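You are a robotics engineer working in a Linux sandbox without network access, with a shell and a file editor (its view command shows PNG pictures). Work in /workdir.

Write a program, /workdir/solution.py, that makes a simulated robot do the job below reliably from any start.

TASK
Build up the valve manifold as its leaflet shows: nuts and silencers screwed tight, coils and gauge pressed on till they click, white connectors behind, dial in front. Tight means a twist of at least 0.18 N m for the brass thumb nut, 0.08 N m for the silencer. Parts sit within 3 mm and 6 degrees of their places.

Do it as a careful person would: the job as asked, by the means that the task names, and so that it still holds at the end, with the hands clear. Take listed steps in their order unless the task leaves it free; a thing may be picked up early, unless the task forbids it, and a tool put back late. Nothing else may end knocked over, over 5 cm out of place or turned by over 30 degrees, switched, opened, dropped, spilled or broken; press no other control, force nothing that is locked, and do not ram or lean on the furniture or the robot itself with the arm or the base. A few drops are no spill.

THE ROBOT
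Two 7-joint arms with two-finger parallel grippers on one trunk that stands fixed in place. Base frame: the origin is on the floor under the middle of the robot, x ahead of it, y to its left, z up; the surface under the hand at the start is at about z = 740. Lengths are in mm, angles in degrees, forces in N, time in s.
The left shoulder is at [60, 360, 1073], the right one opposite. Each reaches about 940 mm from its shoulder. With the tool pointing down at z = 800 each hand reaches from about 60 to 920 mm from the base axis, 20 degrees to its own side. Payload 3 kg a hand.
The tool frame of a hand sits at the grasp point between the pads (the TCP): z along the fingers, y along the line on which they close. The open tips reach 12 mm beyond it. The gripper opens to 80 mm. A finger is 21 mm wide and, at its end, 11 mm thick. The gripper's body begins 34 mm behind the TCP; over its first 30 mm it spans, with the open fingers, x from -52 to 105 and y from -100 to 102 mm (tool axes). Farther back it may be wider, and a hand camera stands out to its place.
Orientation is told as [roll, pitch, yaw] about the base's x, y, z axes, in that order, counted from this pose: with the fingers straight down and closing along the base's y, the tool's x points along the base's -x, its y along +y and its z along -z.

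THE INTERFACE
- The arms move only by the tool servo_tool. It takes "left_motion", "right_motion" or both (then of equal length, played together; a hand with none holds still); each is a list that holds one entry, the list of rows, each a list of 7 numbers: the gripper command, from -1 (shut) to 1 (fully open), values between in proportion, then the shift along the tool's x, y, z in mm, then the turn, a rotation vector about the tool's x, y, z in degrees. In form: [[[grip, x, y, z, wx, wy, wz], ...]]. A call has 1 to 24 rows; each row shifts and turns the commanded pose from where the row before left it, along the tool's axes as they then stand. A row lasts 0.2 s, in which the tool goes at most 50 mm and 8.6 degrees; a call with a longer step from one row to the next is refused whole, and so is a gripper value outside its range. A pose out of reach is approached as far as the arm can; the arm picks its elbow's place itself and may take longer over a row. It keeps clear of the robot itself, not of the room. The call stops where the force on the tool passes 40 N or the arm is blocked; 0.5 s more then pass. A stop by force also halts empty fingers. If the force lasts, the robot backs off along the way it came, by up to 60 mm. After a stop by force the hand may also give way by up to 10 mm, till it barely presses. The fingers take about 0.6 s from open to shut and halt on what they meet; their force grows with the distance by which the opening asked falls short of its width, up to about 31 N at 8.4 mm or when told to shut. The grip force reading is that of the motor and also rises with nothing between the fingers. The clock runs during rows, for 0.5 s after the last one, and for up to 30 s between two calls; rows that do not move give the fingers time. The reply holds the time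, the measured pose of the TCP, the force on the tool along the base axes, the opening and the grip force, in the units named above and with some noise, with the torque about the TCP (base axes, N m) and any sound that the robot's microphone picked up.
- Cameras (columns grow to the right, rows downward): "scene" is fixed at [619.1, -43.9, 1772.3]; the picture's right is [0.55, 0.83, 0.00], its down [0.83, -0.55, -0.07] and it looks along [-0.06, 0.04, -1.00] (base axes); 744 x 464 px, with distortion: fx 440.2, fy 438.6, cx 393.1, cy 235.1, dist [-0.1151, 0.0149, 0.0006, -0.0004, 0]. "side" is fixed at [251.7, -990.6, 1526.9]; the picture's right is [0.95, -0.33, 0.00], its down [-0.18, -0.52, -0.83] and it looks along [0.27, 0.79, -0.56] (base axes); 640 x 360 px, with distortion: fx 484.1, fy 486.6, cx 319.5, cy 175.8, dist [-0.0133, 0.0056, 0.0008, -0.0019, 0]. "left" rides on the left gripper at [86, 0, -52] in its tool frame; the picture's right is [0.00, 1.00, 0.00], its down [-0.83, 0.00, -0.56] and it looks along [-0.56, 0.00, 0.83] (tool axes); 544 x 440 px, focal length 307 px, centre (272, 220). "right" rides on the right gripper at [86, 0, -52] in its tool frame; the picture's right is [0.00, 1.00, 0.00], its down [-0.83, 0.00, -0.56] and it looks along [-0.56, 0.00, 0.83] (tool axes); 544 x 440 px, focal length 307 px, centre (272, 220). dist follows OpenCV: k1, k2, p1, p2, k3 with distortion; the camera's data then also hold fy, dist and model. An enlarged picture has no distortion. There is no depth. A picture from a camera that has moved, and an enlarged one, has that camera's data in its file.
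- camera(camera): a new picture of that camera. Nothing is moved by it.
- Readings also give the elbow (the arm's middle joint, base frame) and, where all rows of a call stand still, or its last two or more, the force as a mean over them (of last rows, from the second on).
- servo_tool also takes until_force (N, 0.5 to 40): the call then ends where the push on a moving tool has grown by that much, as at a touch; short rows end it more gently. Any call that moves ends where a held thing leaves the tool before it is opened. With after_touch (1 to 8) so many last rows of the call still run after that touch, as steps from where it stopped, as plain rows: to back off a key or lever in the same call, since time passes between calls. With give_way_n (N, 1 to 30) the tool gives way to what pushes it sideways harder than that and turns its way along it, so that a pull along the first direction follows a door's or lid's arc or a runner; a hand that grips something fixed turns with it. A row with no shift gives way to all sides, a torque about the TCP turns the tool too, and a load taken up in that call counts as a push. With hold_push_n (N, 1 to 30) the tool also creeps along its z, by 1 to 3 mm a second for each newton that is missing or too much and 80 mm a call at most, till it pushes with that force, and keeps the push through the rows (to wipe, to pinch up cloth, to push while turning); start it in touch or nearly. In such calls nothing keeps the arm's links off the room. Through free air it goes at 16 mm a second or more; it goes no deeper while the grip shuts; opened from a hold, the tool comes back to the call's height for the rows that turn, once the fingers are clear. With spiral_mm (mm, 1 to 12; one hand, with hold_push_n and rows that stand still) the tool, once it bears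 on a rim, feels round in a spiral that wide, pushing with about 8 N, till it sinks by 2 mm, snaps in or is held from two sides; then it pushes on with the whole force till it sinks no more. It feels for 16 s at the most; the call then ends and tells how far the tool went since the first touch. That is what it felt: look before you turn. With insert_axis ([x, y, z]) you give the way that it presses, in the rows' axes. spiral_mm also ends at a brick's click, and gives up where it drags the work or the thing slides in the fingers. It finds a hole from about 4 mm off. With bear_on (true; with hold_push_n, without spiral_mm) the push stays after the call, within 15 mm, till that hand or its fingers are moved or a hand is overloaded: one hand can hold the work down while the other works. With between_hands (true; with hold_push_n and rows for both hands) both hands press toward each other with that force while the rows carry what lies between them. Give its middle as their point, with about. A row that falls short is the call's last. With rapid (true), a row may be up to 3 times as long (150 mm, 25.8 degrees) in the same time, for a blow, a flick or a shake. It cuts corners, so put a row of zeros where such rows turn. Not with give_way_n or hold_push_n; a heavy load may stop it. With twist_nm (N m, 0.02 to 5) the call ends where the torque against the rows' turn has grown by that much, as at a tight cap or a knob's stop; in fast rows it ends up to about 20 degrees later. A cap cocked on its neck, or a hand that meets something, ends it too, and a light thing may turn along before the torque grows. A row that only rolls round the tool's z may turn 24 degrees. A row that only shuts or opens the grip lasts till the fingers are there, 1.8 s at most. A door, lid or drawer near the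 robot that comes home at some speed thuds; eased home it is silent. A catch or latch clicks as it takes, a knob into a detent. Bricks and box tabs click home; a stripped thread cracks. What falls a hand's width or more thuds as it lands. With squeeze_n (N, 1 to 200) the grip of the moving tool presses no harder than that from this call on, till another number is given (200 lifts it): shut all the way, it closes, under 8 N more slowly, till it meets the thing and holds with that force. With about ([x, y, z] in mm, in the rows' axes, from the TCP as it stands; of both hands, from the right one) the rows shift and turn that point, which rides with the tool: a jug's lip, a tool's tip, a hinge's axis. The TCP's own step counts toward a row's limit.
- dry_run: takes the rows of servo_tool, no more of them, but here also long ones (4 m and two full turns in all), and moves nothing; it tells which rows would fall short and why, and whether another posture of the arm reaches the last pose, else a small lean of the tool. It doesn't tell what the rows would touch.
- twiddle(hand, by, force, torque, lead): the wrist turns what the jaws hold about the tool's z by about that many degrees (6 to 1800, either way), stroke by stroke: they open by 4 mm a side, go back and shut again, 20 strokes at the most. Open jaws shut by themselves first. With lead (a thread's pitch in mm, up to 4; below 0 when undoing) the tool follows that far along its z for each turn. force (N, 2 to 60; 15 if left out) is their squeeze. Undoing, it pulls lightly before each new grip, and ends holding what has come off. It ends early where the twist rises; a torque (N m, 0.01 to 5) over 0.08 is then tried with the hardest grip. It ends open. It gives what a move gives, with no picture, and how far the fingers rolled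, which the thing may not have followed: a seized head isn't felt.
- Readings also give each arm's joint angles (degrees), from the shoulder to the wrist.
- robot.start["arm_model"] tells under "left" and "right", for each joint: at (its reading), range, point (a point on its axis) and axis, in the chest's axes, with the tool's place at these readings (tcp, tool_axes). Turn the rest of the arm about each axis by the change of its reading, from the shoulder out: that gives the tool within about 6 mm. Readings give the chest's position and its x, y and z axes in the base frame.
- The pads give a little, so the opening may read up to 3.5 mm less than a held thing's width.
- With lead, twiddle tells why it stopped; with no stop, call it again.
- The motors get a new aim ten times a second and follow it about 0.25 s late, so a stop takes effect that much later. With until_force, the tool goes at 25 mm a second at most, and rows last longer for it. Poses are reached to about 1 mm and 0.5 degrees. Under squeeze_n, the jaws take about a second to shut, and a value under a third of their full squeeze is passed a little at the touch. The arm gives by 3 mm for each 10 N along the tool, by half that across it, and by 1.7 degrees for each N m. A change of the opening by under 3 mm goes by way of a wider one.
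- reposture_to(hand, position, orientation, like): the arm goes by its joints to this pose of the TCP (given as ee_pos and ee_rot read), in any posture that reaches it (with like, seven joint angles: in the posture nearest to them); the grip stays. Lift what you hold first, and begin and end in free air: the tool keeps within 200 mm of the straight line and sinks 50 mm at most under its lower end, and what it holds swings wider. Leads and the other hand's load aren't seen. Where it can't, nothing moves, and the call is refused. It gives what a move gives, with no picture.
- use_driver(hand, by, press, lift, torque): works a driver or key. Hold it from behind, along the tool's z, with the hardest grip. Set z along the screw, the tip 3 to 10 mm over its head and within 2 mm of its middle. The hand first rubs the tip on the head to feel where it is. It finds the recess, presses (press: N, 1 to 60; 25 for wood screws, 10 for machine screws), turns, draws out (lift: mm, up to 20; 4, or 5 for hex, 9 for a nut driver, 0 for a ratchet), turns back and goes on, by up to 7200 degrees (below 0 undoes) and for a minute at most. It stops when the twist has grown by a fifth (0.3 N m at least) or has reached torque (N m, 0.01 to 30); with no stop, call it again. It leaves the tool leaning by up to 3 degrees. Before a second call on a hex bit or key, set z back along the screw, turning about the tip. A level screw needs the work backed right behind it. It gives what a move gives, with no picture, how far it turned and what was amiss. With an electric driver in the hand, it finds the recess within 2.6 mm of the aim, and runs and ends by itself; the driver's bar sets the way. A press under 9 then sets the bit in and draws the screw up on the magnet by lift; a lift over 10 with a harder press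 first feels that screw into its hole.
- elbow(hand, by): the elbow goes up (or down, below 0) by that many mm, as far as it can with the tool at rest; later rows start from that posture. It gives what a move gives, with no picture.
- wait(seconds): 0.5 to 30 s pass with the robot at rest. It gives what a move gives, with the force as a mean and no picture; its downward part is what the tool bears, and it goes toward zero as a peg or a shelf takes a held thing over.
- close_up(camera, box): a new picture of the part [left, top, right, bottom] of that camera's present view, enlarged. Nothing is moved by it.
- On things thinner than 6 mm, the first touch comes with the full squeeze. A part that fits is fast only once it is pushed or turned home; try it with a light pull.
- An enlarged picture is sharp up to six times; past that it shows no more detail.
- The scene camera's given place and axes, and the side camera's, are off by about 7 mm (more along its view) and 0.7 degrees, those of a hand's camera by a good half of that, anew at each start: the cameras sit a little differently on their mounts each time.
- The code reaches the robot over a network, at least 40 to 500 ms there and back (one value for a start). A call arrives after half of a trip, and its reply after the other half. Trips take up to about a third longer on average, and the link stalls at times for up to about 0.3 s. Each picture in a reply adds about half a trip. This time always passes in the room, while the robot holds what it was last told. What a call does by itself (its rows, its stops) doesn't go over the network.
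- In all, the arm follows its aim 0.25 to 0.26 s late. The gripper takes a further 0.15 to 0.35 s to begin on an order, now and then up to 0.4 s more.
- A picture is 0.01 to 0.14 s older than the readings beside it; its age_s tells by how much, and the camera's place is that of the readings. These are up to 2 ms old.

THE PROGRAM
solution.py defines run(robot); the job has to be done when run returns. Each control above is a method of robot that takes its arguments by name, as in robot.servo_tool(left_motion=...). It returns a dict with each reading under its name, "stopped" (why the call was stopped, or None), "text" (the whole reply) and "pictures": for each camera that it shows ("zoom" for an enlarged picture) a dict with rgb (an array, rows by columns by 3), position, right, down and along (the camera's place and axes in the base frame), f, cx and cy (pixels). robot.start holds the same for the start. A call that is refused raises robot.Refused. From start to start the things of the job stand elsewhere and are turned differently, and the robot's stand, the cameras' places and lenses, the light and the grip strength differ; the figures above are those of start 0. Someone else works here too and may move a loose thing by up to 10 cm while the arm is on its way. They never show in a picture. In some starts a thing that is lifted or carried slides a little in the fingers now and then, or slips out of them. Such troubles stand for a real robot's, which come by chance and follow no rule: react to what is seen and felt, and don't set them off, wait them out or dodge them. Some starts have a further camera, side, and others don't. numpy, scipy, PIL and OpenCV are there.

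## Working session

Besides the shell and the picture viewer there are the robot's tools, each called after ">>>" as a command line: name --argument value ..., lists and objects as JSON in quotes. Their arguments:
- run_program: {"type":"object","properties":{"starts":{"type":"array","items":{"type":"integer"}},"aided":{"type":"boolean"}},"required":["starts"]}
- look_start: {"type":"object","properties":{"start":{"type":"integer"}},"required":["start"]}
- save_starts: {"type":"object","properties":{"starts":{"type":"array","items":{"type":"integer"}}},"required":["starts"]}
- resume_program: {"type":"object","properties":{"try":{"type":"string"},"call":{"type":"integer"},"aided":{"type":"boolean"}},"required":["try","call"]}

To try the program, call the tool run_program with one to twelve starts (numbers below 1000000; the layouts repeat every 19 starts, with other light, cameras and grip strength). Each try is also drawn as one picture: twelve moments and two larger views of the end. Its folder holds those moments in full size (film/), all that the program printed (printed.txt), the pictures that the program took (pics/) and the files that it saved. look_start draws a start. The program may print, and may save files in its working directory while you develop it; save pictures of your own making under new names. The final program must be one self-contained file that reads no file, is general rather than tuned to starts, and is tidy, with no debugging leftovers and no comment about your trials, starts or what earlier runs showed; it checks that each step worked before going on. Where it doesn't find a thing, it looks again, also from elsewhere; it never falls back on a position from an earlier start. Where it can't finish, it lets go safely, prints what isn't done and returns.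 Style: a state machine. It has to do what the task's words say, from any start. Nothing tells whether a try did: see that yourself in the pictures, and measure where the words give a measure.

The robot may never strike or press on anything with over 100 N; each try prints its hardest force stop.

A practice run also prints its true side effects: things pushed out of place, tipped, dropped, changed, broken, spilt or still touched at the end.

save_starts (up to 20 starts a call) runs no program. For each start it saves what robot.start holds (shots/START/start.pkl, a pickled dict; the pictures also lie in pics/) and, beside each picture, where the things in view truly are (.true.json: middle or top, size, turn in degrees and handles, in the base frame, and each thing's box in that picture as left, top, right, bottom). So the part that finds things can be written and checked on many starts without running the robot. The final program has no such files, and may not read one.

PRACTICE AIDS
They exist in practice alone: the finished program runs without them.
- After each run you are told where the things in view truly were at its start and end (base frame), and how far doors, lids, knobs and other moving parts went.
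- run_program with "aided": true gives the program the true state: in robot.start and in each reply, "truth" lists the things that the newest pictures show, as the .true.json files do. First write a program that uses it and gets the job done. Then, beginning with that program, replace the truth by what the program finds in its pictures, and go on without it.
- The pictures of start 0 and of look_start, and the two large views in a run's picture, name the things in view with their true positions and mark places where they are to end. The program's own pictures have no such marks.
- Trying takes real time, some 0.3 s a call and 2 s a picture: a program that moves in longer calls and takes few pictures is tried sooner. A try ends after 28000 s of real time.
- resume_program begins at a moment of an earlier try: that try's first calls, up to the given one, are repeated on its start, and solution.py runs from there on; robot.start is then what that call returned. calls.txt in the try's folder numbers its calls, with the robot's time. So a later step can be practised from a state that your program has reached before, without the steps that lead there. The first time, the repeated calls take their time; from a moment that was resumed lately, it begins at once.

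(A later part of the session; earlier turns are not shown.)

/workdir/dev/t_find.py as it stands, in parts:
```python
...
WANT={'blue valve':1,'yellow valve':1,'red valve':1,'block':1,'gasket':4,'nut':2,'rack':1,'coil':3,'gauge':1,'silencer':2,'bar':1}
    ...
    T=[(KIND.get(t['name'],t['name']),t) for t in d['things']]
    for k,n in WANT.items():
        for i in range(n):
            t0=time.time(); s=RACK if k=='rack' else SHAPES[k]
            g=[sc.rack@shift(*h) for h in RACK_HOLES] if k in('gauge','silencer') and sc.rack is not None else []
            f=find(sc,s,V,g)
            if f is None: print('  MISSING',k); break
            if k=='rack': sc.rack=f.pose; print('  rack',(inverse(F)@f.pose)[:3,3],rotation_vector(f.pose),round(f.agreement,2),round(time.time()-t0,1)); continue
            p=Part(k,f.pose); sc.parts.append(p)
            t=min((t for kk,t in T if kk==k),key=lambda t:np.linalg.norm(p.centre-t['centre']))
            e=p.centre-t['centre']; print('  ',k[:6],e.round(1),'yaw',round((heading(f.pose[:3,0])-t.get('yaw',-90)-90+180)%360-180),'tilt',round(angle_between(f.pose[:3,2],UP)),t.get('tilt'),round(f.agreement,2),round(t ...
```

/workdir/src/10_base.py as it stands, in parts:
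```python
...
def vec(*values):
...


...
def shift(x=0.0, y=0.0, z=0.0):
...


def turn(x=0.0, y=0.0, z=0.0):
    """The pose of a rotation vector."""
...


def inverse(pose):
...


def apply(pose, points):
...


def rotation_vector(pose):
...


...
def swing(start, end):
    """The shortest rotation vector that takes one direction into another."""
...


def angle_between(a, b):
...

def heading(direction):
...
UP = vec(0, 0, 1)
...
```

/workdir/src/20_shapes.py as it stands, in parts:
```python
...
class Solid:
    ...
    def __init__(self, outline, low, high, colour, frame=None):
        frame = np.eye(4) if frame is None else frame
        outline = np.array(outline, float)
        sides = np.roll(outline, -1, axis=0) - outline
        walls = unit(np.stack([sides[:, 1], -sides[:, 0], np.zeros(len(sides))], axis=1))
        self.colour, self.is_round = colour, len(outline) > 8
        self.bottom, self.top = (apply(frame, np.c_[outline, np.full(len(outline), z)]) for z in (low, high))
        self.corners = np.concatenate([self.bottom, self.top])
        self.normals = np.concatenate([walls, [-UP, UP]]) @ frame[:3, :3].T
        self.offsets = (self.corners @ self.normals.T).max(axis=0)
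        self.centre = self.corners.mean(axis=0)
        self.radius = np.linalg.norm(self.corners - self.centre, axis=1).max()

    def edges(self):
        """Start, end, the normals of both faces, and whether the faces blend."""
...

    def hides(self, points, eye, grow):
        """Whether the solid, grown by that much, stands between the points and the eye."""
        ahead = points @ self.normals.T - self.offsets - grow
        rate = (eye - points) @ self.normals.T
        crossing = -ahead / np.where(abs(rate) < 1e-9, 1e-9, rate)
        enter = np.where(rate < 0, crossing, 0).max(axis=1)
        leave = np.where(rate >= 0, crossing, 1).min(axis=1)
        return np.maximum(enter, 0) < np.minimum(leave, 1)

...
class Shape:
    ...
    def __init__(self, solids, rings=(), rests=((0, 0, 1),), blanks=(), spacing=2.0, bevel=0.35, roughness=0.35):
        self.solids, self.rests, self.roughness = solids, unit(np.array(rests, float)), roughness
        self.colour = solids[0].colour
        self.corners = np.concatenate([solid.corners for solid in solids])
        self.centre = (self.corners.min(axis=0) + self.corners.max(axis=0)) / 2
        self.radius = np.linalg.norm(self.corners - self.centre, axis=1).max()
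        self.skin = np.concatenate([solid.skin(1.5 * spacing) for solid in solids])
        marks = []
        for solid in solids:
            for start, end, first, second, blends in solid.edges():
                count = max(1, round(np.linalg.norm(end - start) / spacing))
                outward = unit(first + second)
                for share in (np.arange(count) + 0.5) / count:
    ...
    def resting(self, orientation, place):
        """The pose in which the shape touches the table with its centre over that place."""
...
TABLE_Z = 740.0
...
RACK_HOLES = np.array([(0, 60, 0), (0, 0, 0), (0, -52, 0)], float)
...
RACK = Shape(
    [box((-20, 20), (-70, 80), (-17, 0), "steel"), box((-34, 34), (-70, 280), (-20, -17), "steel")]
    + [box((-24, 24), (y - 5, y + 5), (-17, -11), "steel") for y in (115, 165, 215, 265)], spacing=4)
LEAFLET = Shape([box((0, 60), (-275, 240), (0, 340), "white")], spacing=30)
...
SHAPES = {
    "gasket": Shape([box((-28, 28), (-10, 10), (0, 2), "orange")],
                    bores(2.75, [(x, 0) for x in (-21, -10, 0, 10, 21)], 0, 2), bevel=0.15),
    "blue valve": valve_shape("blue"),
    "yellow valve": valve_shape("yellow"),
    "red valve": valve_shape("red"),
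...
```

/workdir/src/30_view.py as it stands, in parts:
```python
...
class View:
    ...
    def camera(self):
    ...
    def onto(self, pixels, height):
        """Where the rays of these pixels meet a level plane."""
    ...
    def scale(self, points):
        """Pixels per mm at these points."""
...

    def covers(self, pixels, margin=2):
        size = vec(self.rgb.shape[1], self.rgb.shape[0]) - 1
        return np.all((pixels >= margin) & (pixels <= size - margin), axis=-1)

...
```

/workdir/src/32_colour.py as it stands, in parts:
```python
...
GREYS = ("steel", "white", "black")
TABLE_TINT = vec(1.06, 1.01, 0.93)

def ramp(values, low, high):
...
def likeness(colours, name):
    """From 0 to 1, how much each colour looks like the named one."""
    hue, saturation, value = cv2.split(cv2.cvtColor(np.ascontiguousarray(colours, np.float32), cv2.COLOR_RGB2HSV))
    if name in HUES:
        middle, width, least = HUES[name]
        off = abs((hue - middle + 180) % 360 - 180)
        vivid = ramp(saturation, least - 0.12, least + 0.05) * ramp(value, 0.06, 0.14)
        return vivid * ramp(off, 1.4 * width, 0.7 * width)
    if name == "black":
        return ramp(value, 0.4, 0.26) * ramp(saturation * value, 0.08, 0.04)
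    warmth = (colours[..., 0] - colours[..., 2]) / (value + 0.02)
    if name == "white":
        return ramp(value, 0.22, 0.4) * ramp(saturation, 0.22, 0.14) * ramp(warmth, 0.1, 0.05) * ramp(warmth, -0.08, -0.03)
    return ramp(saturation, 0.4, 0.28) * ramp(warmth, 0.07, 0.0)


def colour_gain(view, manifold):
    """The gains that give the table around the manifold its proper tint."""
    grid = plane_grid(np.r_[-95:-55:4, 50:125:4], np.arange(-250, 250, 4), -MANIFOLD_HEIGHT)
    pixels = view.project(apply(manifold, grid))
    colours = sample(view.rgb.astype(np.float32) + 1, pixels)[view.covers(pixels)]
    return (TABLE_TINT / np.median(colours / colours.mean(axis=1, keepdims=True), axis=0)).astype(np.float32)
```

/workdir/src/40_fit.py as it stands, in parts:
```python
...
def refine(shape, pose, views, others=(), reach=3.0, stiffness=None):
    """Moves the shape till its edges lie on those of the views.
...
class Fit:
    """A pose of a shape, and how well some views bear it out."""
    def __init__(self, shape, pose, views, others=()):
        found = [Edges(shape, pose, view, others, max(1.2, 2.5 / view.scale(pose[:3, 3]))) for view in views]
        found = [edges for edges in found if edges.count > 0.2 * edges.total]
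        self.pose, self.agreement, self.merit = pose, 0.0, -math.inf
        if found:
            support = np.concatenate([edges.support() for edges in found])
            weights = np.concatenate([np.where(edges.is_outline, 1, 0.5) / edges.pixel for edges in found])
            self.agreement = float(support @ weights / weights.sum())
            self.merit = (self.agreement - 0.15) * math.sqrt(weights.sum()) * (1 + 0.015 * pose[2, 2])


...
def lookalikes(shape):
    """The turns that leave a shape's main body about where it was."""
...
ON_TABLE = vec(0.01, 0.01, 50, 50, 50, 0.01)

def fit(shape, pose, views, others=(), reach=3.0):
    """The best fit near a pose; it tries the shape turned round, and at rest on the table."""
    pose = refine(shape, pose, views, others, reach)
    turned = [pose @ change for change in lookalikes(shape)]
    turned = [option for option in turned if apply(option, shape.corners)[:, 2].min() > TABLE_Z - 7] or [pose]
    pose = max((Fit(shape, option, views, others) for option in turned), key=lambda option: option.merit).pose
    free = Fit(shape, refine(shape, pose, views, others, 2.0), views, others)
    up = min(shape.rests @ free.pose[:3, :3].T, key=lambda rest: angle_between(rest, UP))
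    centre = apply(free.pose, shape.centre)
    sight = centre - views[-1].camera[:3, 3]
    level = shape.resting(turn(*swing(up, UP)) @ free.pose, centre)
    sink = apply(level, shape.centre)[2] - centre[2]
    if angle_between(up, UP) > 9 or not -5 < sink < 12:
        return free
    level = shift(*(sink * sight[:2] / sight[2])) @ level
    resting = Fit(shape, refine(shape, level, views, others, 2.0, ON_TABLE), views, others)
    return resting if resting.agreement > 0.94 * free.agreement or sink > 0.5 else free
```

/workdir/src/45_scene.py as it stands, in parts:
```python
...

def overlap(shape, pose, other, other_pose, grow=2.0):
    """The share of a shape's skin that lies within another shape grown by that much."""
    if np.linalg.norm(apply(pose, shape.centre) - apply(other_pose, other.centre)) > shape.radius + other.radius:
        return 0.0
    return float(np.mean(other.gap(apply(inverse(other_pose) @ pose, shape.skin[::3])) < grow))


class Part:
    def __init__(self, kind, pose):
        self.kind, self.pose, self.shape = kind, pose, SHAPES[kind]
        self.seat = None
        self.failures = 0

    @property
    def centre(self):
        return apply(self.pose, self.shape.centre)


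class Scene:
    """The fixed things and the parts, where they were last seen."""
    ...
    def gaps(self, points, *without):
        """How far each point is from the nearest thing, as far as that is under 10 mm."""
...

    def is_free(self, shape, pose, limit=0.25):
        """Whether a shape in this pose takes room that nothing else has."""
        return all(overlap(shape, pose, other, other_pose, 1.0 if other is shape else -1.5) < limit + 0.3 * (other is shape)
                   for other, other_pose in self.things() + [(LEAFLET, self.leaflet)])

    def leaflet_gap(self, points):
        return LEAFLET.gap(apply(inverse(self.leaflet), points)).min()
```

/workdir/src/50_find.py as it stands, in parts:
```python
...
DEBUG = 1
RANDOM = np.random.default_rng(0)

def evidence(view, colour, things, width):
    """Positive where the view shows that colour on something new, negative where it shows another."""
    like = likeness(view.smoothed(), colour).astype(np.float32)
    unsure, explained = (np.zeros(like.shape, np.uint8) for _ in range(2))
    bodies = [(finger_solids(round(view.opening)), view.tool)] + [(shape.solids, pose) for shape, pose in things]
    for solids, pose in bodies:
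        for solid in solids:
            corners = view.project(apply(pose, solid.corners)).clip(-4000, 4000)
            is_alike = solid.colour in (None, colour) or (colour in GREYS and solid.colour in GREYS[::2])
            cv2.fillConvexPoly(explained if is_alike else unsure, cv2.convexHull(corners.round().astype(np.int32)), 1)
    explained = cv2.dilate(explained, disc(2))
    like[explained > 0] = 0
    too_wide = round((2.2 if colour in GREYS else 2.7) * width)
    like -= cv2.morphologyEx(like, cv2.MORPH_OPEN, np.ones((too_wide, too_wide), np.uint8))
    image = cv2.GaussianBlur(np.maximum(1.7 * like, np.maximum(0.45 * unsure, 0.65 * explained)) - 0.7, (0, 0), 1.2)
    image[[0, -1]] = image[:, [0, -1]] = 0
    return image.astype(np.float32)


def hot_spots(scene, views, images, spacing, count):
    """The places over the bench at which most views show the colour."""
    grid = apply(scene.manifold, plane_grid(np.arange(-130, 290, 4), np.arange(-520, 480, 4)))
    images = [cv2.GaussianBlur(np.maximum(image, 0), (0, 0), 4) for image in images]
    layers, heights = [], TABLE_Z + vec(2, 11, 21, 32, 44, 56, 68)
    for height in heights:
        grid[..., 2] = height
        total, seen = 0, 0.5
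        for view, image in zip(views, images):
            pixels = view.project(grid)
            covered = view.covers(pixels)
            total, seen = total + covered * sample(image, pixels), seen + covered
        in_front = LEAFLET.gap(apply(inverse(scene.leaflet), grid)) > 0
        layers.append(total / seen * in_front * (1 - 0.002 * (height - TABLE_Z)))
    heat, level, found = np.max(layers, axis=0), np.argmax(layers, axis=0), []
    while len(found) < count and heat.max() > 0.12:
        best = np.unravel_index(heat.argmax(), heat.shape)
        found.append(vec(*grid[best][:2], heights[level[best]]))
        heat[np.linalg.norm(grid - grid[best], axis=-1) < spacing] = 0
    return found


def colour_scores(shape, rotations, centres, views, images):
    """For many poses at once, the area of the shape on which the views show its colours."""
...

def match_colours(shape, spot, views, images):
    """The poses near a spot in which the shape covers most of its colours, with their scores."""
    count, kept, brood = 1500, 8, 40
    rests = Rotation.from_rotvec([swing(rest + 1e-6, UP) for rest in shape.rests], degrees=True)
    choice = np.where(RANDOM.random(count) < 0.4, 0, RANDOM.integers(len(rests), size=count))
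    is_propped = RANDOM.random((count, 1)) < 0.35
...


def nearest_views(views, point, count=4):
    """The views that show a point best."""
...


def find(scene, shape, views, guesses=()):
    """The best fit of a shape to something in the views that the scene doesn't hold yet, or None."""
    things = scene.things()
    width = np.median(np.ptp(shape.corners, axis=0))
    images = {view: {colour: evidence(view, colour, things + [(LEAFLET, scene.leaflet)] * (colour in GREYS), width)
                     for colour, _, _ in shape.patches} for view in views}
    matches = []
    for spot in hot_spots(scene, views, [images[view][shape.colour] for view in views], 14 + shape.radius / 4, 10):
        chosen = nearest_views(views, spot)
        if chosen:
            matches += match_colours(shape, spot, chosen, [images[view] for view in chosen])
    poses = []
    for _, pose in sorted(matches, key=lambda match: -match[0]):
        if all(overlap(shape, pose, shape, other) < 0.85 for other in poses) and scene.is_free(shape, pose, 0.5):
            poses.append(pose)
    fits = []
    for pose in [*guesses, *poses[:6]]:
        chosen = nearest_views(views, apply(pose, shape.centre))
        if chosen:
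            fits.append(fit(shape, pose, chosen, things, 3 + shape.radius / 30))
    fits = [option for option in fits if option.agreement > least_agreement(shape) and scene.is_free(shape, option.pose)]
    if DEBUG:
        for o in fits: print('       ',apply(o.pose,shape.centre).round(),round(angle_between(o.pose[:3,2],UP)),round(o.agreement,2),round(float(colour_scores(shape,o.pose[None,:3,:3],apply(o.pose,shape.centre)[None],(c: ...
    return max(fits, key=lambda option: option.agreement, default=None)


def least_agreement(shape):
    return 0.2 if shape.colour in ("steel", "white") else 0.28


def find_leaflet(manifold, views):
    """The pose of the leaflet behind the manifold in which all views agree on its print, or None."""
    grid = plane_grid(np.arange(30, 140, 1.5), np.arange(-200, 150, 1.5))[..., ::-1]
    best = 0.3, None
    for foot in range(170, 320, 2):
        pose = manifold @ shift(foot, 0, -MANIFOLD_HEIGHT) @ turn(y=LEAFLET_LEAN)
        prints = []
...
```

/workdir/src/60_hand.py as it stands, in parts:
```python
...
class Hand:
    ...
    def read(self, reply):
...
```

View /tmp/a.png

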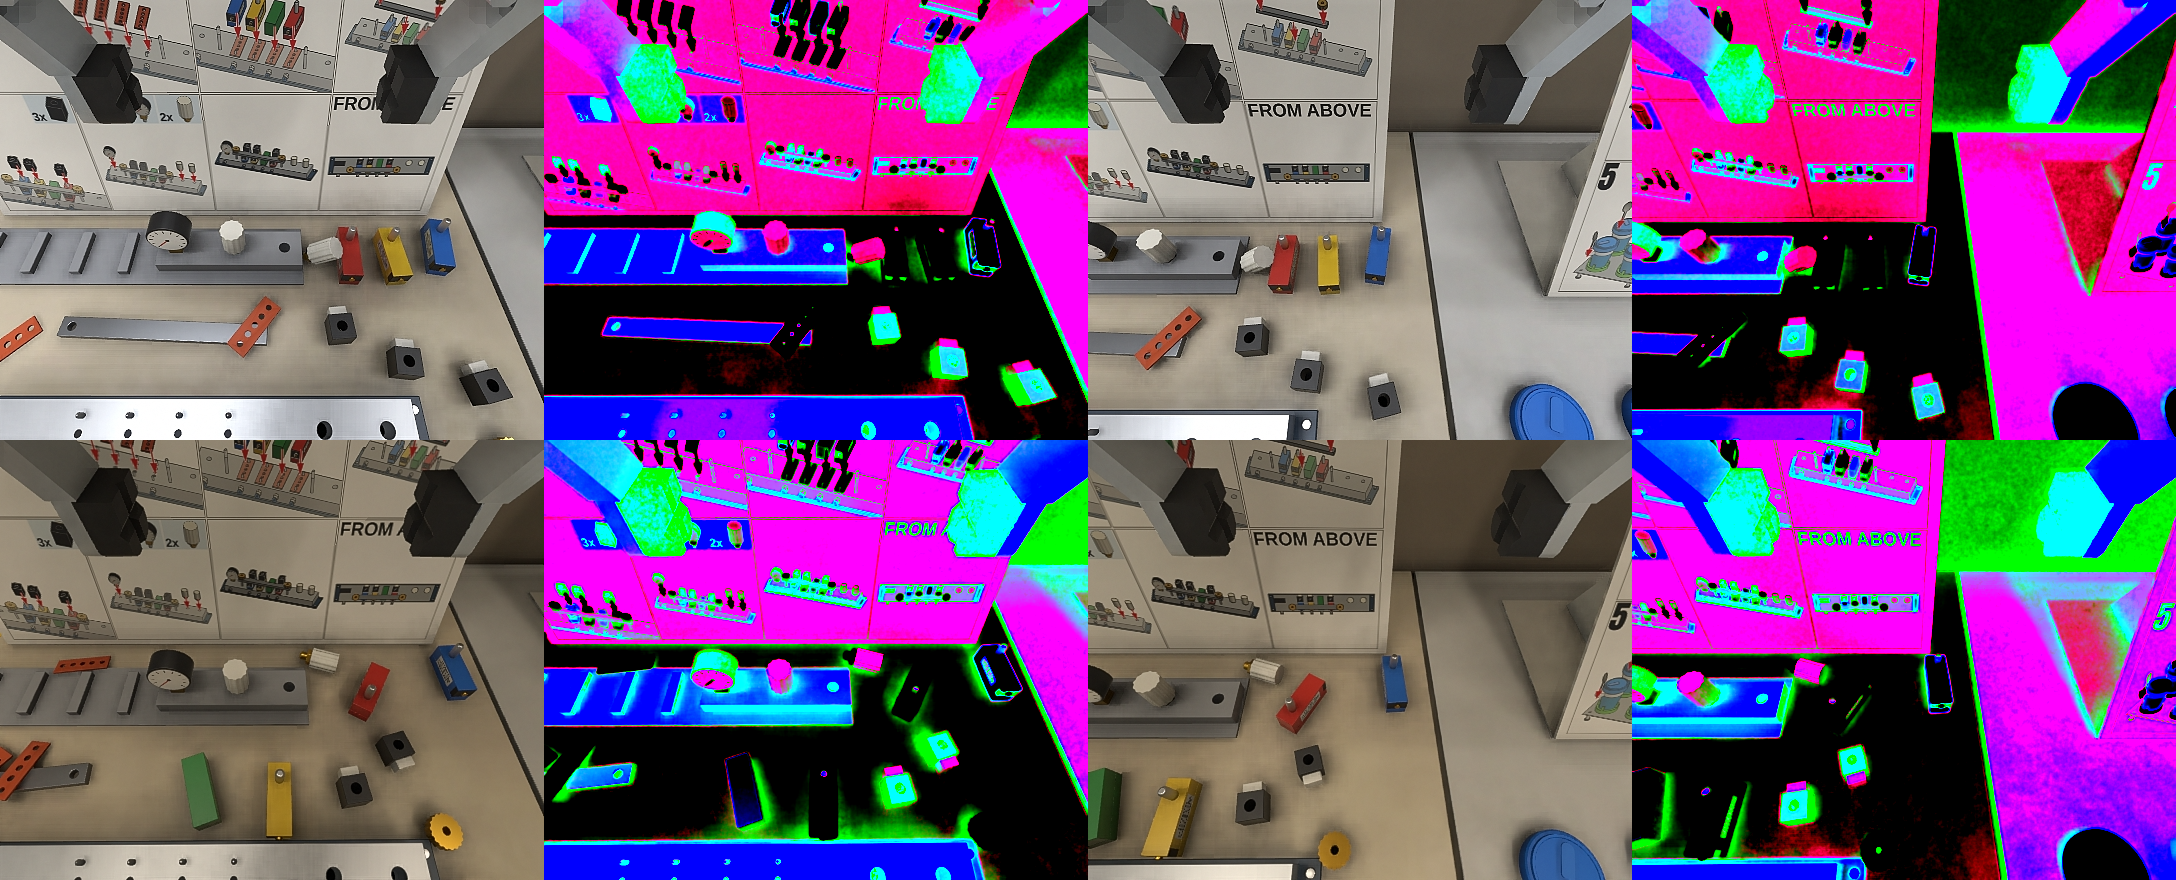

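```bash
cd /workdir; python - <<'E'
p='/workdir/src/32_colour.py'; s=open(p).read()
s=s.replace('TABLE_TINT = vec(1.06, 1.01, 0.93)','TABLE_COLOUR = vec(155, 148, 136)')
s=s.replace('''    return (TABLE_TINT / np.median(colours / colours.mean(axis=1, keepdims=True), axis=0)).astype(np.float32)''','''    brightness = colours.mean(axis=1, keepdims=True)
    return (TABLE_COLOUR / np.median(colours / brightness, axis=0) / np.median(brightness)).astype(np.float32)''').replace('its proper tint','its proper colour')
s=s.replace('ramp(value, 0.4, 0.26) * ramp(saturation * value, 0.08, 0.04)','ramp(value, 0.4, 0.27) * ramp(saturation * value, 0.07, 0.035)')
open(p,'w').write(s)

p='/workdir/src/40_fit.py'; s=open(p).read()
s=s.replace("(1 + 0.015 * pose[2, 2])","(1 + 0.08 * pose[2, 2])")
a=s.index('def fit(shape')
s=s[:a]+'''def laid_down(shape, pose, eye):
    """The pose at rest on the table that looks about the same from the eye, or None."""
    up = min(shape.rests @ pose[:3, :3].T, key=lambda rest: angle_between(rest, UP))
    centre = apply(pose, shape.centre)
    level = shape.resting(turn(*swing(up, UP)) @ pose, centre)
    rise = apply(level, shape.centre)[2] - centre[2]
    if angle_between(up, UP) > 9 or not -5 < rise < 8:
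        return None
    return shift(*(rise * (centre - eye)[:2] / (centre - eye)[2])) @ level


def fit(shape, pose, views, others=(), reach=3.0):
    """The best fit near a pose; it also tries the shape turned round, and at rest on the table."""
    pose = refine(shape, pose, views, others, reach)
    turned = [Fit(shape, pose @ change, views, others) for change in lookalikes(shape)]
    fits = []
    for option in sorted(turned, key=lambda option: -option.merit)[:1 + len(turned) // 8]:
        free = refine(shape, option.pose, views, others, 2.0)
        level = laid_down(shape, free, views[-1].camera[:3, 3])
        if apply(free, shape.corners)[:, 2].min() > TABLE_Z - 1.5:
            fits.append(Fit(shape, free, views, others))
        if level is not None:
            fits.append(Fit(shape, refine(shape, level, views, others, 2.0, ON_TABLE), views, others))
            fits[-1].merit *= 1.1
    return max(fits, key=lambda option: option.merit, default=Fit(shape, pose, (), others))


'''
open(p,'w').write(s)

p='/workdir/src/50_find.py'; s=open(p).read()
s=s.replace("np.arange(-130, 290, 4), np.arange(-520, 480, 4)","np.arange(-112, 290, 4), np.arange(-500, 460, 4)")
s=s.replace("    heat, level, found = np.max(layers, axis=0), np.argmax(layers, axis=0), []","    heat, level, found = np.max(layers, axis=0) * (1 - 0.6 * scene.abroad(grid)), np.argmax(layers, axis=0), []")
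a=s.index('def match_colours'); b=s.index('def nearest_views')
s=s[:a]+'''def match_colours(shape, spot, views, images, is_plain):
    """The pose near a spot in which the shape covers most of its colours, and its score.

    A plain pose is the shape's first rest on the table; otherwise it may lie or lean anyhow.
    """
    count, kept, brood = (500, 3, 40) if is_plain else (1200, 6, 40)
    rests = Rotation.from_rotvec([swing(rest + 1e-6, UP) for rest in shape.rests[:1 if is_plain else None]], degrees=True)
    is_propped = RANDOM.random((count, 1)) < (0 if is_plain else 0.6)
    turns = (Rotation.from_euler("z", RANDOM.uniform(0, 360, (count, 1)), degrees=True)
             * Rotation.from_rotvec(RANDOM.normal(0, 0.35, (count, 3)) * is_propped)
             * rests[RANDOM.integers(len(rests), size=count)])
    centres = spot + RANDOM.normal(0, 3 + 0.12 * shape.radius, (count, 3)) - 100 * UP * ~is_propped
    for spread in (1.0, 0.7, 0.5, 0.35, 0.2, None):
        rotations = turns.as_matrix()
        lowest = TABLE_Z - (rotations[:, 2] @ (shape.corners - shape.centre).T).min(axis=1)
        centres[:, 2] = np.maximum(centres[:, 2], lowest)
        scores = colour_scores(shape, rotations, centres, views, images)
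        scores -= abs(scores) * 0.003 * (centres[:, 2] - lowest)
        if spread is None:
            best = scores.argmax()
            return shift(*centres[best]) @ turn(*turns[best].as_rotvec(degrees=True)) @ shift(*-shape.centre), scores[best]
        parents = []
        for _ in range(kept):
            parents += [scores.argmax()] * brood
            scores[(turns * turns[parents[-1]].inv()).magnitude() < 0.5] = -np.inf
        steps = RANDOM.normal(0, spread, (len(parents), 6))
        steps[::brood] = 0
        steps[:, 2:5] *= RANDOM.random((len(parents), 1)) < (0 if is_plain else 0.6)
        turns = Rotation.from_rotvec(steps[:, 3:] * 5 / shape.radius) * turns[parents]
        centres = centres[parents] + steps[:, :3] * (3 + 0.06 * shape.radius) * (1, 1, 0.6)


'''+s[b:]
a=s.index('def find(scene'); b=s.index('def find_leaflet')
s=s[:a]+'''def find(scene, shape, views, guesses=()):
    """Yields, best first, the poses of a shape that the views show and the scene doesn't hold yet."""
    things = scene.things()
    width = np.median(np.ptp(shape.corners, axis=0))
    images = {view: {colour: evidence(view, colour, things + [(LEAFLET, scene.leaflet)] * (colour in GREYS), width)
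                     for colour, _, _ in shape.patches} for view in views}
    poses = list(guesses)
    for spot in hot_spots(scene, views, [images[view][shape.colour] for view in views], 12 + shape.radius / 2, 10):
        chosen = nearest_views(views, spot)
        for is_plain in (True, False) if chosen else ():
            pose, score = match_colours(shape, spot, chosen, [images[view] for view in chosen], is_plain)
            if score > 0 and scene.is_free(shape, pose, 0.45):
                poses.append(pose)

    def rated(pose, is_final):
        chosen = nearest_views(views, apply(pose, shape.centre))
        if not chosen:
            return 0, pose
        if is_final:
            result = fit(shape, pose, chosen, scene.things())
        else:
            result = Fit(shape, refine(shape, pose, chosen, things, 3 + shape.radius / 30), chosen, things)
        return result.agreement * scene.plausibility(shape, result.pose) * min(0.7 + 0.15 * len(chosen), 1), result.pose

    rough = sorted((rated(pose, False) for pose in poses), key=lambda entry: -entry[0])
    while rough:
        rough = [entry for entry in rough if entry[0] > 0.7 * shape.least_agreement and scene.is_free(shape, entry[1])]
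        final = [rated(pose, True) for _, pose in rough[:2]]
        if DEBUG: print('     ',[(round(r,2),*apply(p,shape.centre).round().astype(int).tolist(),round(angle_between(p[:3,2],UP))) for r,p in final+rough[2:4]])
        rating, pose = max(final, key=lambda entry: entry[0], default=(0, None))
        if rating < shape.least_agreement or not scene.is_free(shape, pose):
            return
        yield pose


'''+s[b:]
open(p,'w').write(s)

p='/workdir/src/20_shapes.py'; s=open(p).read()
s=s.replace('''        self.colour = solids[0].colour
''','''        self.colour = solids[0].colour
        self.least_agreement = 0.22 if self.colour in ("steel", "white") else 0.3
''')
open(p,'w').write(s)

p='/workdir/src/45_scene.py'; s=open(p).read()
s=s.replace('''    def leaflet_gap(self, points):''','''    def abroad(self, points):
        """From 0 to 1, how far points lie out among the neighbours' things."""
        y = apply(inverse(self.manifold), points)[..., 1]
        return ramp(y, -335, -400) + ramp(y, 260, 350)

    def plausibility(self, shape, pose):
        """From 0 to 1, how likely a shape is to lie like this."""
        skin = apply(pose, shape.skin)
        is_flat = (shape.rests @ pose[2, :3] > 0.996) & (skin[:, 2].min() < TABLE_Z + 1.5)
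        support = 1.0 if is_flat[0] else 0.9 if is_flat.any() or self.gaps(skin).min() < 2.5 else 0.75
        return support * (1 - 0.15 * self.abroad(pose[:3, 3]))

    def leaflet_gap(self, points):''')
open(p,'w').write(s)

p='/workdir/dev/t_find.py'; s=open(p).read()
a=s.index('    for k,n in WANT')
s=s[:a]+'''    for k,n in WANT.items():
        t0=time.time(); s=RACK if k=='rack' else SHAPES[k]; got=0
        g=[sc.rack@shift(*h) for h in RACK_HOLES] if k in('gauge','silencer') and sc.rack is not None else []
        for pose in itertools.islice(find(sc,s,V,g),n):
            got+=1
            if k=='rack': sc.rack=pose; print('  rack',(inverse(F)@pose)[:3,3],rotation_vector(pose),round(time.time()-t0,1)); continue
            p=Part(k,pose); sc.parts.append(p)
            t=min((t for kk,t in T if kk==k),key=lambda t:np.linalg.norm(p.centre-t['centre']))
            e=p.centre-t['centre']; print('  ',k[:6],e.round(1),'yaw',round((heading(pose[:3,0])-t.get('yaw',-90)-90+180)%360-180),'tilt',round(angle_between(pose[:3,2],UP)),t.get('tilt'),round(time.time()-t0,1),'s','<<<' if np.linalg.norm(e)>3 and k!='gauge' else '')
        if got<n: print('MISSING',k)
'''
open(p,'w').write(s)
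E
(python dev/t_find.py 1 > /tmp/o1 2>&1 & python dev/t_find.py 5 > /tmp/o2 2>&1; wait); cat /tmp/o1 /tmp/o2 | sed 's/  */ /g; s/np.float64//g; s/, /,/g' | awk '/^ \[/{printf "%s",$0; next} {print "  =>" $0}' | cut -c1-200
```

```text
  =>1 leaflet 220.0 2.8
 [((0.58),784,-262,761,0),((0.58),784,-262,761,0),((0.36),782,-261,753,152)]  => blue v [-1.7 0.2 -0. ] yaw 0 tilt 0 0 5.5 s 
 [((0.48),773,-210,761,0),((0.3),772,-211,755,156),((0.25),540,270,750,90),((0.21),650,270,750,90)]  => yellow [-1.7 -0.2 -0. ] yaw 0 tilt 0 0 5.3 s 
 [((0.39),774,-165,761,0),((0.39),774,-165,761,0),((0.31),774,-165,761,2),((0.27),773,-160,745,165)]  => red va [-0.8 0.3 -0. ] yaw 0 tilt 0 0 4.7 s 
 [((0.53),541,-85,752,0),((0.53),541,-85,752,0),((0.53),541,-85,752,1),((0.52),541,-85,752,1)]  => block [-0.4 0.3 0. ] yaw 179 tilt 0 0 2.2 s 
 [((0.75),687,160,741,0),((0.75),687,160,741,0),((0.76),687,160,740,1),((0.76),687,160,740,2)]  => gasket [ 0. 0.3 -0. ] yaw -180 tilt 0 0 4.1 s 
 [((0.73),714,249,741,0),((0.73),714,249,741,0),((0.74),715,250,740,2),((0.73),715,250,740,5)]  => gasket [-0.7 0.4 -0. ] yaw 180 tilt 0 0 4.7 s 
 [((0.68),536,88,741,0),((0.68),536,88,741,0),((0.7),536,88,742,1),((0.7),536,88,742,1)]  => gasket [-0.1 0.3 0. ] yaw -180 tilt 0 0 5.3 s 
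 [((0.47),530,80,741,0),((0.49),702,-68,749,1),((0.49),702,-68,749,2),((0.49),702,-68,749,1)]  => gasket [-0.5 0.2 -0.2] yaw 0 tilt 1 0 5.7 s 
 [((0.75),604,-264,747,0),((0.74),604,-264,747,0),((0.74),604,-264,747,1),((0.74),604,-264,747,1)]  => nut [-1.4 -0.1 0.5] yaw -69 tilt 0 0 4.1 s 
 [((0.56),570,199,747,0),((0.33),755,-212,747,0),((0.24),571,200,753,143)]  => nut [-0.3 -0.7 0.5] yaw -119 tilt 0 0 4.9 s 
 [((0.43),780,60,750,0),((0.43),780,60,750,0),((0.38),476,-132,752,3),((0.37),477,239,751,3)]  => rack [169.92 -46.79 -12.22] [ 0.08 -0.04 -0.05] 16.7
 [((0.61),655,-260,752,0),((0.61),655,-260,752,0),((0.59),673,-199,752,1),((0.57),674,-200,751,4)]  => coil [-1.4 -0.4 -0. ] yaw 0 tilt 0 0 8.2 s 
 [((0.59),673,-199,752,0),((0.58),673,-199,752,0),((0.57),702,-145,751,2),((0.56),702,-145,751,2)]  => coil [-1.1 0.1 -0. ] yaw -1 tilt 0 0 10.4 s 
 [((0.56),702,-146,752,0),((0.56),702,-146,752,0),((0.36),668,-196,750,97),((0.35),702,-146,747,83)]  => coil [-1.1 0.5 -0. ] yaw 1 tilt 0 0 12.6 s 
 [((0.44),780,15,780,1),((0.24),482,-296,757,93),((0.21),479,-284,756,93),((0.21),480,-281,755,94)]  => gauge [-0.3 5.3 -5.3] yaw 0 tilt 1 None 6.7 s 
 [((0.43),780,-44,773,1),((0.34),779,-148,760,51),((0.28),770,-142,773,55),((0.16),790,-122,756,89)]  => silenc [-0.5 0.5 -0.4] yaw 0 tilt 1 0 6.2 s 
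 [((0.34),779,-148,760,51),((0.29),770,-142,773,55),((0.16),790,-122,756,89)]  => silenc [ 2.8 -13.9 1.6] yaw -140 tilt 51 44 7.6 s <<<
 [((0.57),699,18,744,0),((0.57),699,18,744,0),((0.49),699,32,744,5),((0.43),700,48,745,4)]  => bar [-0.3 0.6 0. ] yaw 180 tilt 0 0 8.1 s 
  =>5 leaflet 236.0 3.1
 [((0.57),802,-376,761,0),((0.57),802,-376,761,0),((0.31),795,-376,745,156),((0.28),800,-375,752,152)]  => blue v [-0.1 -0.6 -0. ] yaw 0 tilt 0 0 5.2 s 
 [((0.49),675,-185,761,0),((0.49),675,-185,761,0),((0.49),675,-185,761,1),((0.41),676,-185,760,0)]  => yellow [ 0.2 -0.2 -0. ] yaw 0 tilt 0 0 5.7 s 
 [((0.52),779,-281,761,0),((0.52),779,-281,761,0),((0.52),779,-281,761,1),((0.44),779,-281,743,178)]  => red va [ 0.2 -0.4 -0. ] yaw 0 tilt 0 0 4.1 s 
 [((0.48),683,-118,752,0),((0.48),683,-118,752,0),((0.5),683,-118,751,1),((0.5),683,-118,751,0)]  => block [-0.3 -0.4 -0. ] yaw 180 tilt 0 0 5.7 s 
 [((0.69),629,180,741,0),((0.69),629,180,741,0),((0.7),629,180,741,0),((0.69),629,180,741,1)]  => gasket [-1.2 0.3 0. ] yaw 0 tilt 0 0 4.9 s 
 [((0.46),718,91,745,9),((0.46),718,91,745,9),((0.46),718,91,745,9),((0.46),702,48,749,15)]  => gasket [-0.8 0.3 0.1] yaw 1 tilt 9 10 5.4 s 
 [((0.46),702,48,749,15),((0.46),702,48,749,15),((0.46),702,48,749,15),((0.37),817,33,743,11)]  => gasket [-0.3 0.3 0.2] yaw 179 tilt 15 16 5.9 s 
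 [((0.37),817,33,743,11),((0.37),817,33,743,11),((0.37),817,33,743,11),((0.37),817,33,743,10)]  => gasket [-0.9 0. -0.8] yaw -1 tilt 11 13 6.5 s 
 [((0.68),651,-319,748,0),((0.69),651,-319,748,0),((0.7),651,-318,748,3),((0.7),651,-319,748,2)]  => nut [-0. -0.8 -0.5] yaw 60 tilt 0 3 4.3 s 
 [((0.69),626,116,748,0),((0.69),626,116,748,0),((0.69),626,116,748,1),((0.69),626,116,748,1)]  => nut [-0.8 0.4 0.5] yaw -19 tilt 0 0 5.1 s 
 [((0.37),780,-40,750,0),((0.37),780,-40,750,0),((0.37),476,77,749,4),((0.36),477,-315,752,2)]  => rack [170.02 -46.17 -12.6 ] [ 0.08 -0.02 -0.05] 18.5
 [((0.64),600,-327,752,2),((0.58),686,-249,752,0),((0.55),714,-295,752,1),((0.55),714,-295,752,1)]  => coil [ 0.1 -0.8 0.1] yaw 1 tilt 2 0 6.4 s 
 [((0.58),686,-249,752,0),((0.45),714,-294,753,90),((0.55),714,-295,752,1),((0.42),687,-250,750,88)]  => coil [-0.4 0. 0. ] yaw 2 tilt 0 0 8.7 s 
 [((0.45),714,-294,753,90),((0.45),714,-294,753,90),((0.37),719,-293,749,81),((0.3),497,-393,750,3)]  => coil [0.3 0.1 1.4] yaw 0 tilt 90 0 10.9 s 
 [((0.41),780,-85,779,1),((0.21),485,-401,751,91),((0.22),481,-392,755,93)]  => gauge [ 0.2 4.7 -6. ] yaw 2 tilt 1 None 6.1 s 
 [((0.36),821,-232,750,89),((0.42),780,-145,773,0),((0.35),820,-232,751,55),((0.34),820,-232,751,55)]  => silenc [ 0.1 -0.3 -0.2] yaw 0 tilt 0 0 6.3 s 
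 [((0.36),821,-232,750,89),((0.0),820,-232,751,55),((0.34),820,-232,751,55),((0.26),811,-229,765,55)]  => silenc [ 0.8 -0.1 -0.9] yaw -91 tilt 89 90 7.6 s 
 [((0.56),688,85,744,0),((0.56),688,85,744,0),((0.45),687,98,743,4),((0.45),687,98,743,4)]  => bar [-1. 0.5 -0. ] yaw 180 tilt 0 0 7.5 s 
```

```bash
cd /workdir; python - <<'E'
p='/workdir/src/50_find.py'; s=open(p).read()
s=s.replace("too_wide = round((2.2 if colour in GREYS else 2.7) * width)","too_wide = round((2.2 if colour in GREYS else 2.7) * width * view.magnification)")
s=s.replace("images = [cv2.GaussianBlur(np.maximum(image, 0), (0, 0), 4) for image in images]","images = [cv2.GaussianBlur(np.maximum(image, 0), (0, 0), 4 * view.magnification) for view, image in zip(views, images)]")
a=s.index('def match_colours'); b=s.index('def nearest_views')
s=s[:a]+'''def match_colours(shape, spot, views, images, is_plain):
    """The poses near a spot in which the shape covers most of its colours.

    A plain pose is the shape's first rest on the table; otherwise it may lie or lean anyhow.
    """
    count, kept, brood = (500, 2, 50) if is_plain else (2400, 8, 40)
    rests = Rotation.from_rotvec([swing(rest + 1e-6, UP) for rest in shape.rests[:1 if is_plain else None]], degrees=True)
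    props = RANDOM.choice([0] if is_plain else [0, 0.25, 0.8], (count, 1))
    turns = (Rotation.from_euler("z", RANDOM.uniform(0, 360, (count, 1)), degrees=True)
             * Rotation.from_rotvec(RANDOM.normal(size=(count, 3)) * props) * rests[RANDOM.integers(len(rests), size=count)])
    centres = spot + RANDOM.normal(0, 3 + 0.12 * shape.radius, (count, 3)) - 100 * UP * (props == 0)
    for spread in (1.0, 0.7, 0.5, 0.35, 0.2, None):
        rotations = turns.as_matrix()
        lowest = TABLE_Z - (rotations[:, 2] @ (shape.corners - shape.centre).T).min(axis=1)
        centres[:, 2] = np.maximum(centres[:, 2], lowest)
        scores = colour_scores(shape, rotations, centres, views, images)
        scores -= abs(scores) * 0.003 * (centres[:, 2] - lowest)
        best, left = [], scores.copy()
        for _ in range(kept):
            best.append(left.argmax())
            left[rotations[:, :, shape.main_axis] @ rotations[best[-1], :, shape.main_axis] > 0.9] = -np.inf
        if spread is None:
            return [shift(*centres[k]) @ turn(*turns[k].as_rotvec(degrees=True)) @ shift(*-shape.centre)
                    for k in best[:kept // 2] if scores[k] > 0.6 * max(scores.max(), 1)]
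        parents = np.repeat(best, brood)
        steps = RANDOM.normal(0, spread, (len(parents), 6))
        steps[::brood] = 0
        steps[:, 2:5] *= RANDOM.random((len(parents), 1)) < (0 if is_plain else 0.6)
        turns = Rotation.from_rotvec(steps[:, 3:] * 5 / shape.radius) * turns[parents]
        centres = centres[parents] + steps[:, :3] * (3 + 0.06 * shape.radius) * (1, 1, 0.6)


'''+s[b:]
a=s.index('def find(scene'); b=s.index('def find_leaflet')
s=s[:a]+'''def candidates(scene, shape, views, is_plain):
    """Yields poses in which a shape would explain colours that nothing in the scene explains."""
    width = np.median(np.ptp(shape.corners, axis=0))
    images = {view: {colour: evidence(view, colour, scene.things() + [(LEAFLET, scene.leaflet)], width)
                     for colour, _, _ in shape.patches} for view in views}
    for spot in hot_spots(scene, views, [images[view][shape.colour] for view in views], 12 + shape.radius / 2, 8):
        chosen = nearest_views(views, spot)
        if chosen:
            yield from match_colours(shape, spot, chosen, [images[view] for view in chosen], is_plain)


def find(scene, shape, views, guesses=()):
    """Yields, best first, the poses of a shape that the views show and the scene doesn't hold yet."""
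    def rated(pose, is_final):
        chosen = nearest_views(views, apply(pose, shape.centre))
        if not chosen or not scene.is_free(shape, pose, 0.45):
            return 0, pose
        if is_final:
            result = fit(shape, pose, chosen, scene.things())
        else:
            result = Fit(shape, refine(shape, pose, chosen, scene.things(), 3 + shape.radius / 30), chosen, scene.things())
        rating = result.agreement * scene.plausibility(shape, result.pose) * min(0.7 + 0.15 * len(chosen), 1)
        return rating * scene.is_free(shape, result.pose), result.pose

    rough = []
    for poses, least in ((guesses, 1.4), (candidates(scene, shape, views, True), 1.4),
                         (candidates(scene, shape, views, False), 1.0)):
        rough = sorted(rough + [rated(pose, False) for pose in poses], key=lambda entry: -entry[0])
        while True:
            rough = [entry for entry in rough if entry[0] > 0.6 * shape.least_agreement and scene.is_free(shape, entry[1])]
            final = [rated(pose, True) for _, pose in rough[:1 if least > 1 else 3]]
            if DEBUG: print('     ',[(round(r,2),*apply(p,shape.centre).round().astype(int).tolist(),round(angle_between(p[:3,2],UP))) for r,p in final+rough[:3]])
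            rating, pose = max(final, key=lambda entry: entry[0], default=(0, None))
            if rating < least * shape.least_agreement:
                break
            yield pose


'''+s[b:]
s=s.replace('''is_alike = solid.colour in (None, colour) or (colour in GREYS and solid.colour in GREYS[::2])''','''is_alike = solid.colour in LOOKS_LIKE.get(colour, ()) + (None, colour)''')
s=s.replace('RANDOM = np','LOOKS_LIKE = {"steel": ("black", "white"), "black": ("steel",), "brass": ("yellow",)}\nRANDOM = np')
open(p,'w').write(s)

p='/workdir/src/20_shapes.py'; s=open(p).read()
s=s.replace('''        self.radius = np.linalg.norm(self.corners - self.centre, axis=1).max()
        self.skin =''','''        self.radius = np.linalg.norm(self.corners - self.centre, axis=1).max()
        self.main_axis = 2 if solids[0].is_round else int(np.ptp(self.corners, axis=0).argmax())
        self.skin =''')
open(p,'w').write(s)
p='/workdir/src/30_view.py'; s=open(p).read()
s=s.replace('''    def covers(self''','''    @property
    def magnification(self):
        """Pixels per mm on the bench, in the middle of the picture."""
        return float(self.scale(self.onto(vec(*self.rgb.shape[1::-1]) / 2, TABLE_Z + 10)))

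    def covers(self''')
open(p,'w').write(s)
p='/workdir/src/45_scene.py'; s=open(p).read()
a=s.index('    def is_free'); b=s.index('    def abroad')
s=s[:a]+'''    def is_free(self, shape, pose, limit=0.15):
        """Whether a shape in this pose is on the bench and takes room that nothing else has."""
        if apply(inverse(self.manifold) @ pose, shape.centre)[0] < BENCH_FRONT:
            return False
        return all(overlap(shape, pose, other, other_pose, 0.6) < limit + 0.35 if other is shape
                   else overlap(shape, pose, other, other_pose, -1.5) < limit
                   for other, other_pose in self.things() + [(LEAFLET, self.leaflet)])

'''+s[b:]
s=s.replace('def overlap(','BENCH_FRONT = -112.0\n\n\ndef overlap(').replace(', grow=2.0):',', grow):')
open(p,'w').write(s)
E
sed -i 's/np.arange(-112, 290, 4)/np.arange(BENCH_FRONT, 290, 4)/' src/50_find.py
(python dev/t_find.py 1 7 > /tmp/o1 2>&1 & python dev/t_find.py 5 14 > /tmp/o2 2>&1; wait); cat /tmp/o1 /tmp/o2 | sed 's/  */ /g; s/np.float64//g; s/, /,/g' | awk '/^ \[/{printf "%s",$0; next} {print "  =>" $0}' | grep -E '<<<|MISS|leaf|bar|rack|sile|coil|Err|line' | cut -c1-260
```

```text
  =>1 leaflet 220.0 3.0
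 [] [((0.43),780,60,750,0),((0.44),779,60,751,1),((0.35),779,110,751,1),((0.27),778,50,752,1)]  => rack [169.92 -46.79 -12.22] [ 0.08 -0.04 -0.05] 9.0
 [] [((0.58),673,-199,752,0),((0.59),673,-199,752,1),((0.56),702,-145,751,2),((0.5),655,-261,751,1)]  => coil [-1.1 0.1 -0. ] yaw -1 tilt 0 0 3.4 s 
 [((0.56),702,-146,752,0),((0.56),702,-145,751,2),((0.5),655,-261,751,1)]  => coil [-1.1 0.5 -0. ] yaw 1 tilt 0 0 4.8 s 
 [((0.61),655,-260,752,0),((0.5),655,-261,751,1)]  => coil [-1.4 -0.4 -0. ] yaw 0 tilt 0 0 6.0 s 
 [((0.43),780,-44,773,1),((0.42),780,-44,773,1)]  => silenc [-0.5 0.5 -0.4] yaw 0 tilt 1 0 1.3 s 
 [] [] [((0.29),769,-138,771,49),((0.38),776,-146,763,48),((0.35),774,-132,761,30),((0.32),769,-139,771,46),((0.31),773,-146,761,40),((0.31),773,-131,762,22)]  => silenc [ -0.2 -11.6 5.3] yaw 45 tilt 48 44 13.0 s <<<
 [] [((0.57),699,18,744,0),((0.55),699,18,745,5),((0.55),699,18,745,5),((0.37),701,77,744,4)]  => bar [-0.3 0.6 0. ] yaw 180 tilt 0 0 2.9 s 
  =>7 leaflet 232.0 3.2
 [] [((0.27),781,-50,750,0),((0.27),780,-49,751,1),((0.25),779,10,752,1),((0.25),779,-75,753,1)] [((0.41),780,-40,751,1),((0.25),779,10,752,1),((0.27),781,-50,750,0),((0.41),780,-40,751,1),((0.31),779,10,752,1),((0.27),780,-49,751,1)]  => rack [169.69 -46.79 -
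 [] [((0.65),697,-305,752,0),((0.66),697,-305,751,2),((0.63),686,-360,751,2),((0.63),686,-360,751,2)]  => coil [-0.6 -0.1 -0. ] yaw 3 tilt 0 0 4.8 s 
 [((0.64),686,-360,752,0),((0.63),686,-360,751,2),((0.63),686,-360,751,2),((0.52),688,-215,752,1)]  => coil [-0.8 0.7 -0. ] yaw 2 tilt 0 0 6.0 s 
 [((0.52),688,-215,752,0),((0.52),688,-215,752,1)]  => coil [-0.1 1.1 -0. ] yaw 2 tilt 0 0 7.4 s 
 [((0.42),780,-144,773,2),((0.41),780,-144,773,1),((0.4),780,-196,773,1)]  => silenc [-0.4 0.8 0.3] yaw 0 tilt 2 0 1.7 s 
 [((0.4),780,-196,773,1),((0.4),780,-196,773,1)]  => silenc [-0.3 0.6 -0.2] yaw 179 tilt 1 0 2.6 s 
 [] [((0.53),666,-34,744,0),((0.5),666,-34,744,6),((0.5),666,-34,744,6),((0.41),666,-48,746,4)]  => bar [ 0.2 0.4 -0. ] yaw -180 tilt 0 0 3.0 s 
  =>5 leaflet 236.0 2.8
 [] [((0.37),780,-40,750,0),((0.38),780,-40,751,1),((0.25),780,-44,750,1),((0.15),775,-451,757,16)]  => rack [170.02 -46.17 -12.6 ] [ 0.08 -0.02 -0.05] 7.3
 [] [((0.58),686,-249,752,0),((0.58),686,-249,752,0),((0.58),686,-249,752,0),((0.55),714,-295,752,1)]  => coil [-0.4 0. 0. ] yaw 2 tilt 0 0 3.4 s 
 [((0.45),714,-294,753,90),((0.55),714,-295,752,1),((0.44),600,-327,752,2)]  => coil [0.3 0.1 1.4] yaw 0 tilt 90 0 4.5 s 
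 [((0.61),598,-332,752,0),((0.44),600,-327,752,2)]  => coil [-2.4 -5.9 -0. ] yaw -89 tilt 0 0 5.0 s <<<
 [((0.42),780,-145,773,0),((0.41),780,-145,773,0)]  => silenc [ 0.1 -0.3 -0.2] yaw 0 tilt 0 0 1.6 s 
 [] [((0.36),821,-232,750,88),((0.46),821,-232,750,89)]  => silenc [ 0.8 -0.1 -0.9] yaw -91 tilt 88 90 4.4 s 
 [] [((0.56),688,85,744,0),((0.58),688,84,743,4),((0.4),690,71,745,4),((0.38),685,118,743,4)]  => bar [-1. 0.5 -0. ] yaw 180 tilt 0 0 2.9 s 
  =>14 leaflet 234.0 3.8
 [] [((0.41),829,10,750,0),((0.42),829,10,751,1),((0.31),828,50,751,1),((0.16),804,-402,753,11)]  => rack [168.94 -46.52 -12.64] [ 0.11 -0.03 -0.17] 7.8
 [] [((0.58),752,-282,752,0),((0.6),752,-282,751,2),((0.49),724,-236,752,1),((0.49),744,-153,752,1)]  => coil [-0.8 0.8 -0. ] yaw 2 tilt 0 0 3.4 s 
 [((0.52),724,-242,752,0),((0.49),724,-236,752,1),((0.49),744,-153,752,1),((0.45),724,-236,752,4)]  => coil [-1.3 -5.6 -0. ] yaw -88 tilt 0 0 4.4 s <<<
 [((0.57),747,-157,752,0),((0.49),744,-153,752,1)]  => coil [ 2.4 -4. 0. ] yaw -91 tilt 0 0 5.9 s <<<
 [((0.39),829,-95,774,0),((0.38),829,-95,774,0),((0.35),829,-147,774,0)]  => silenc [-1.5 0.3 0.7] yaw -2 tilt 0 0 1.4 s 
 [((0.38),828,-147,774,0),((0.35),829,-147,774,0)]  => silenc [-1.6 0.3 1.1] yaw 2 tilt 0 0 2.1 s 
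 [] [((0.56),594,162,748,1),((0.56),594,162,748,3),((0.56),594,162,748,3),((0.44),593,175,749,3)]  => bar [-1.1 0.6 1.9] yaw -180 tilt 1 0 1.7 s 
```

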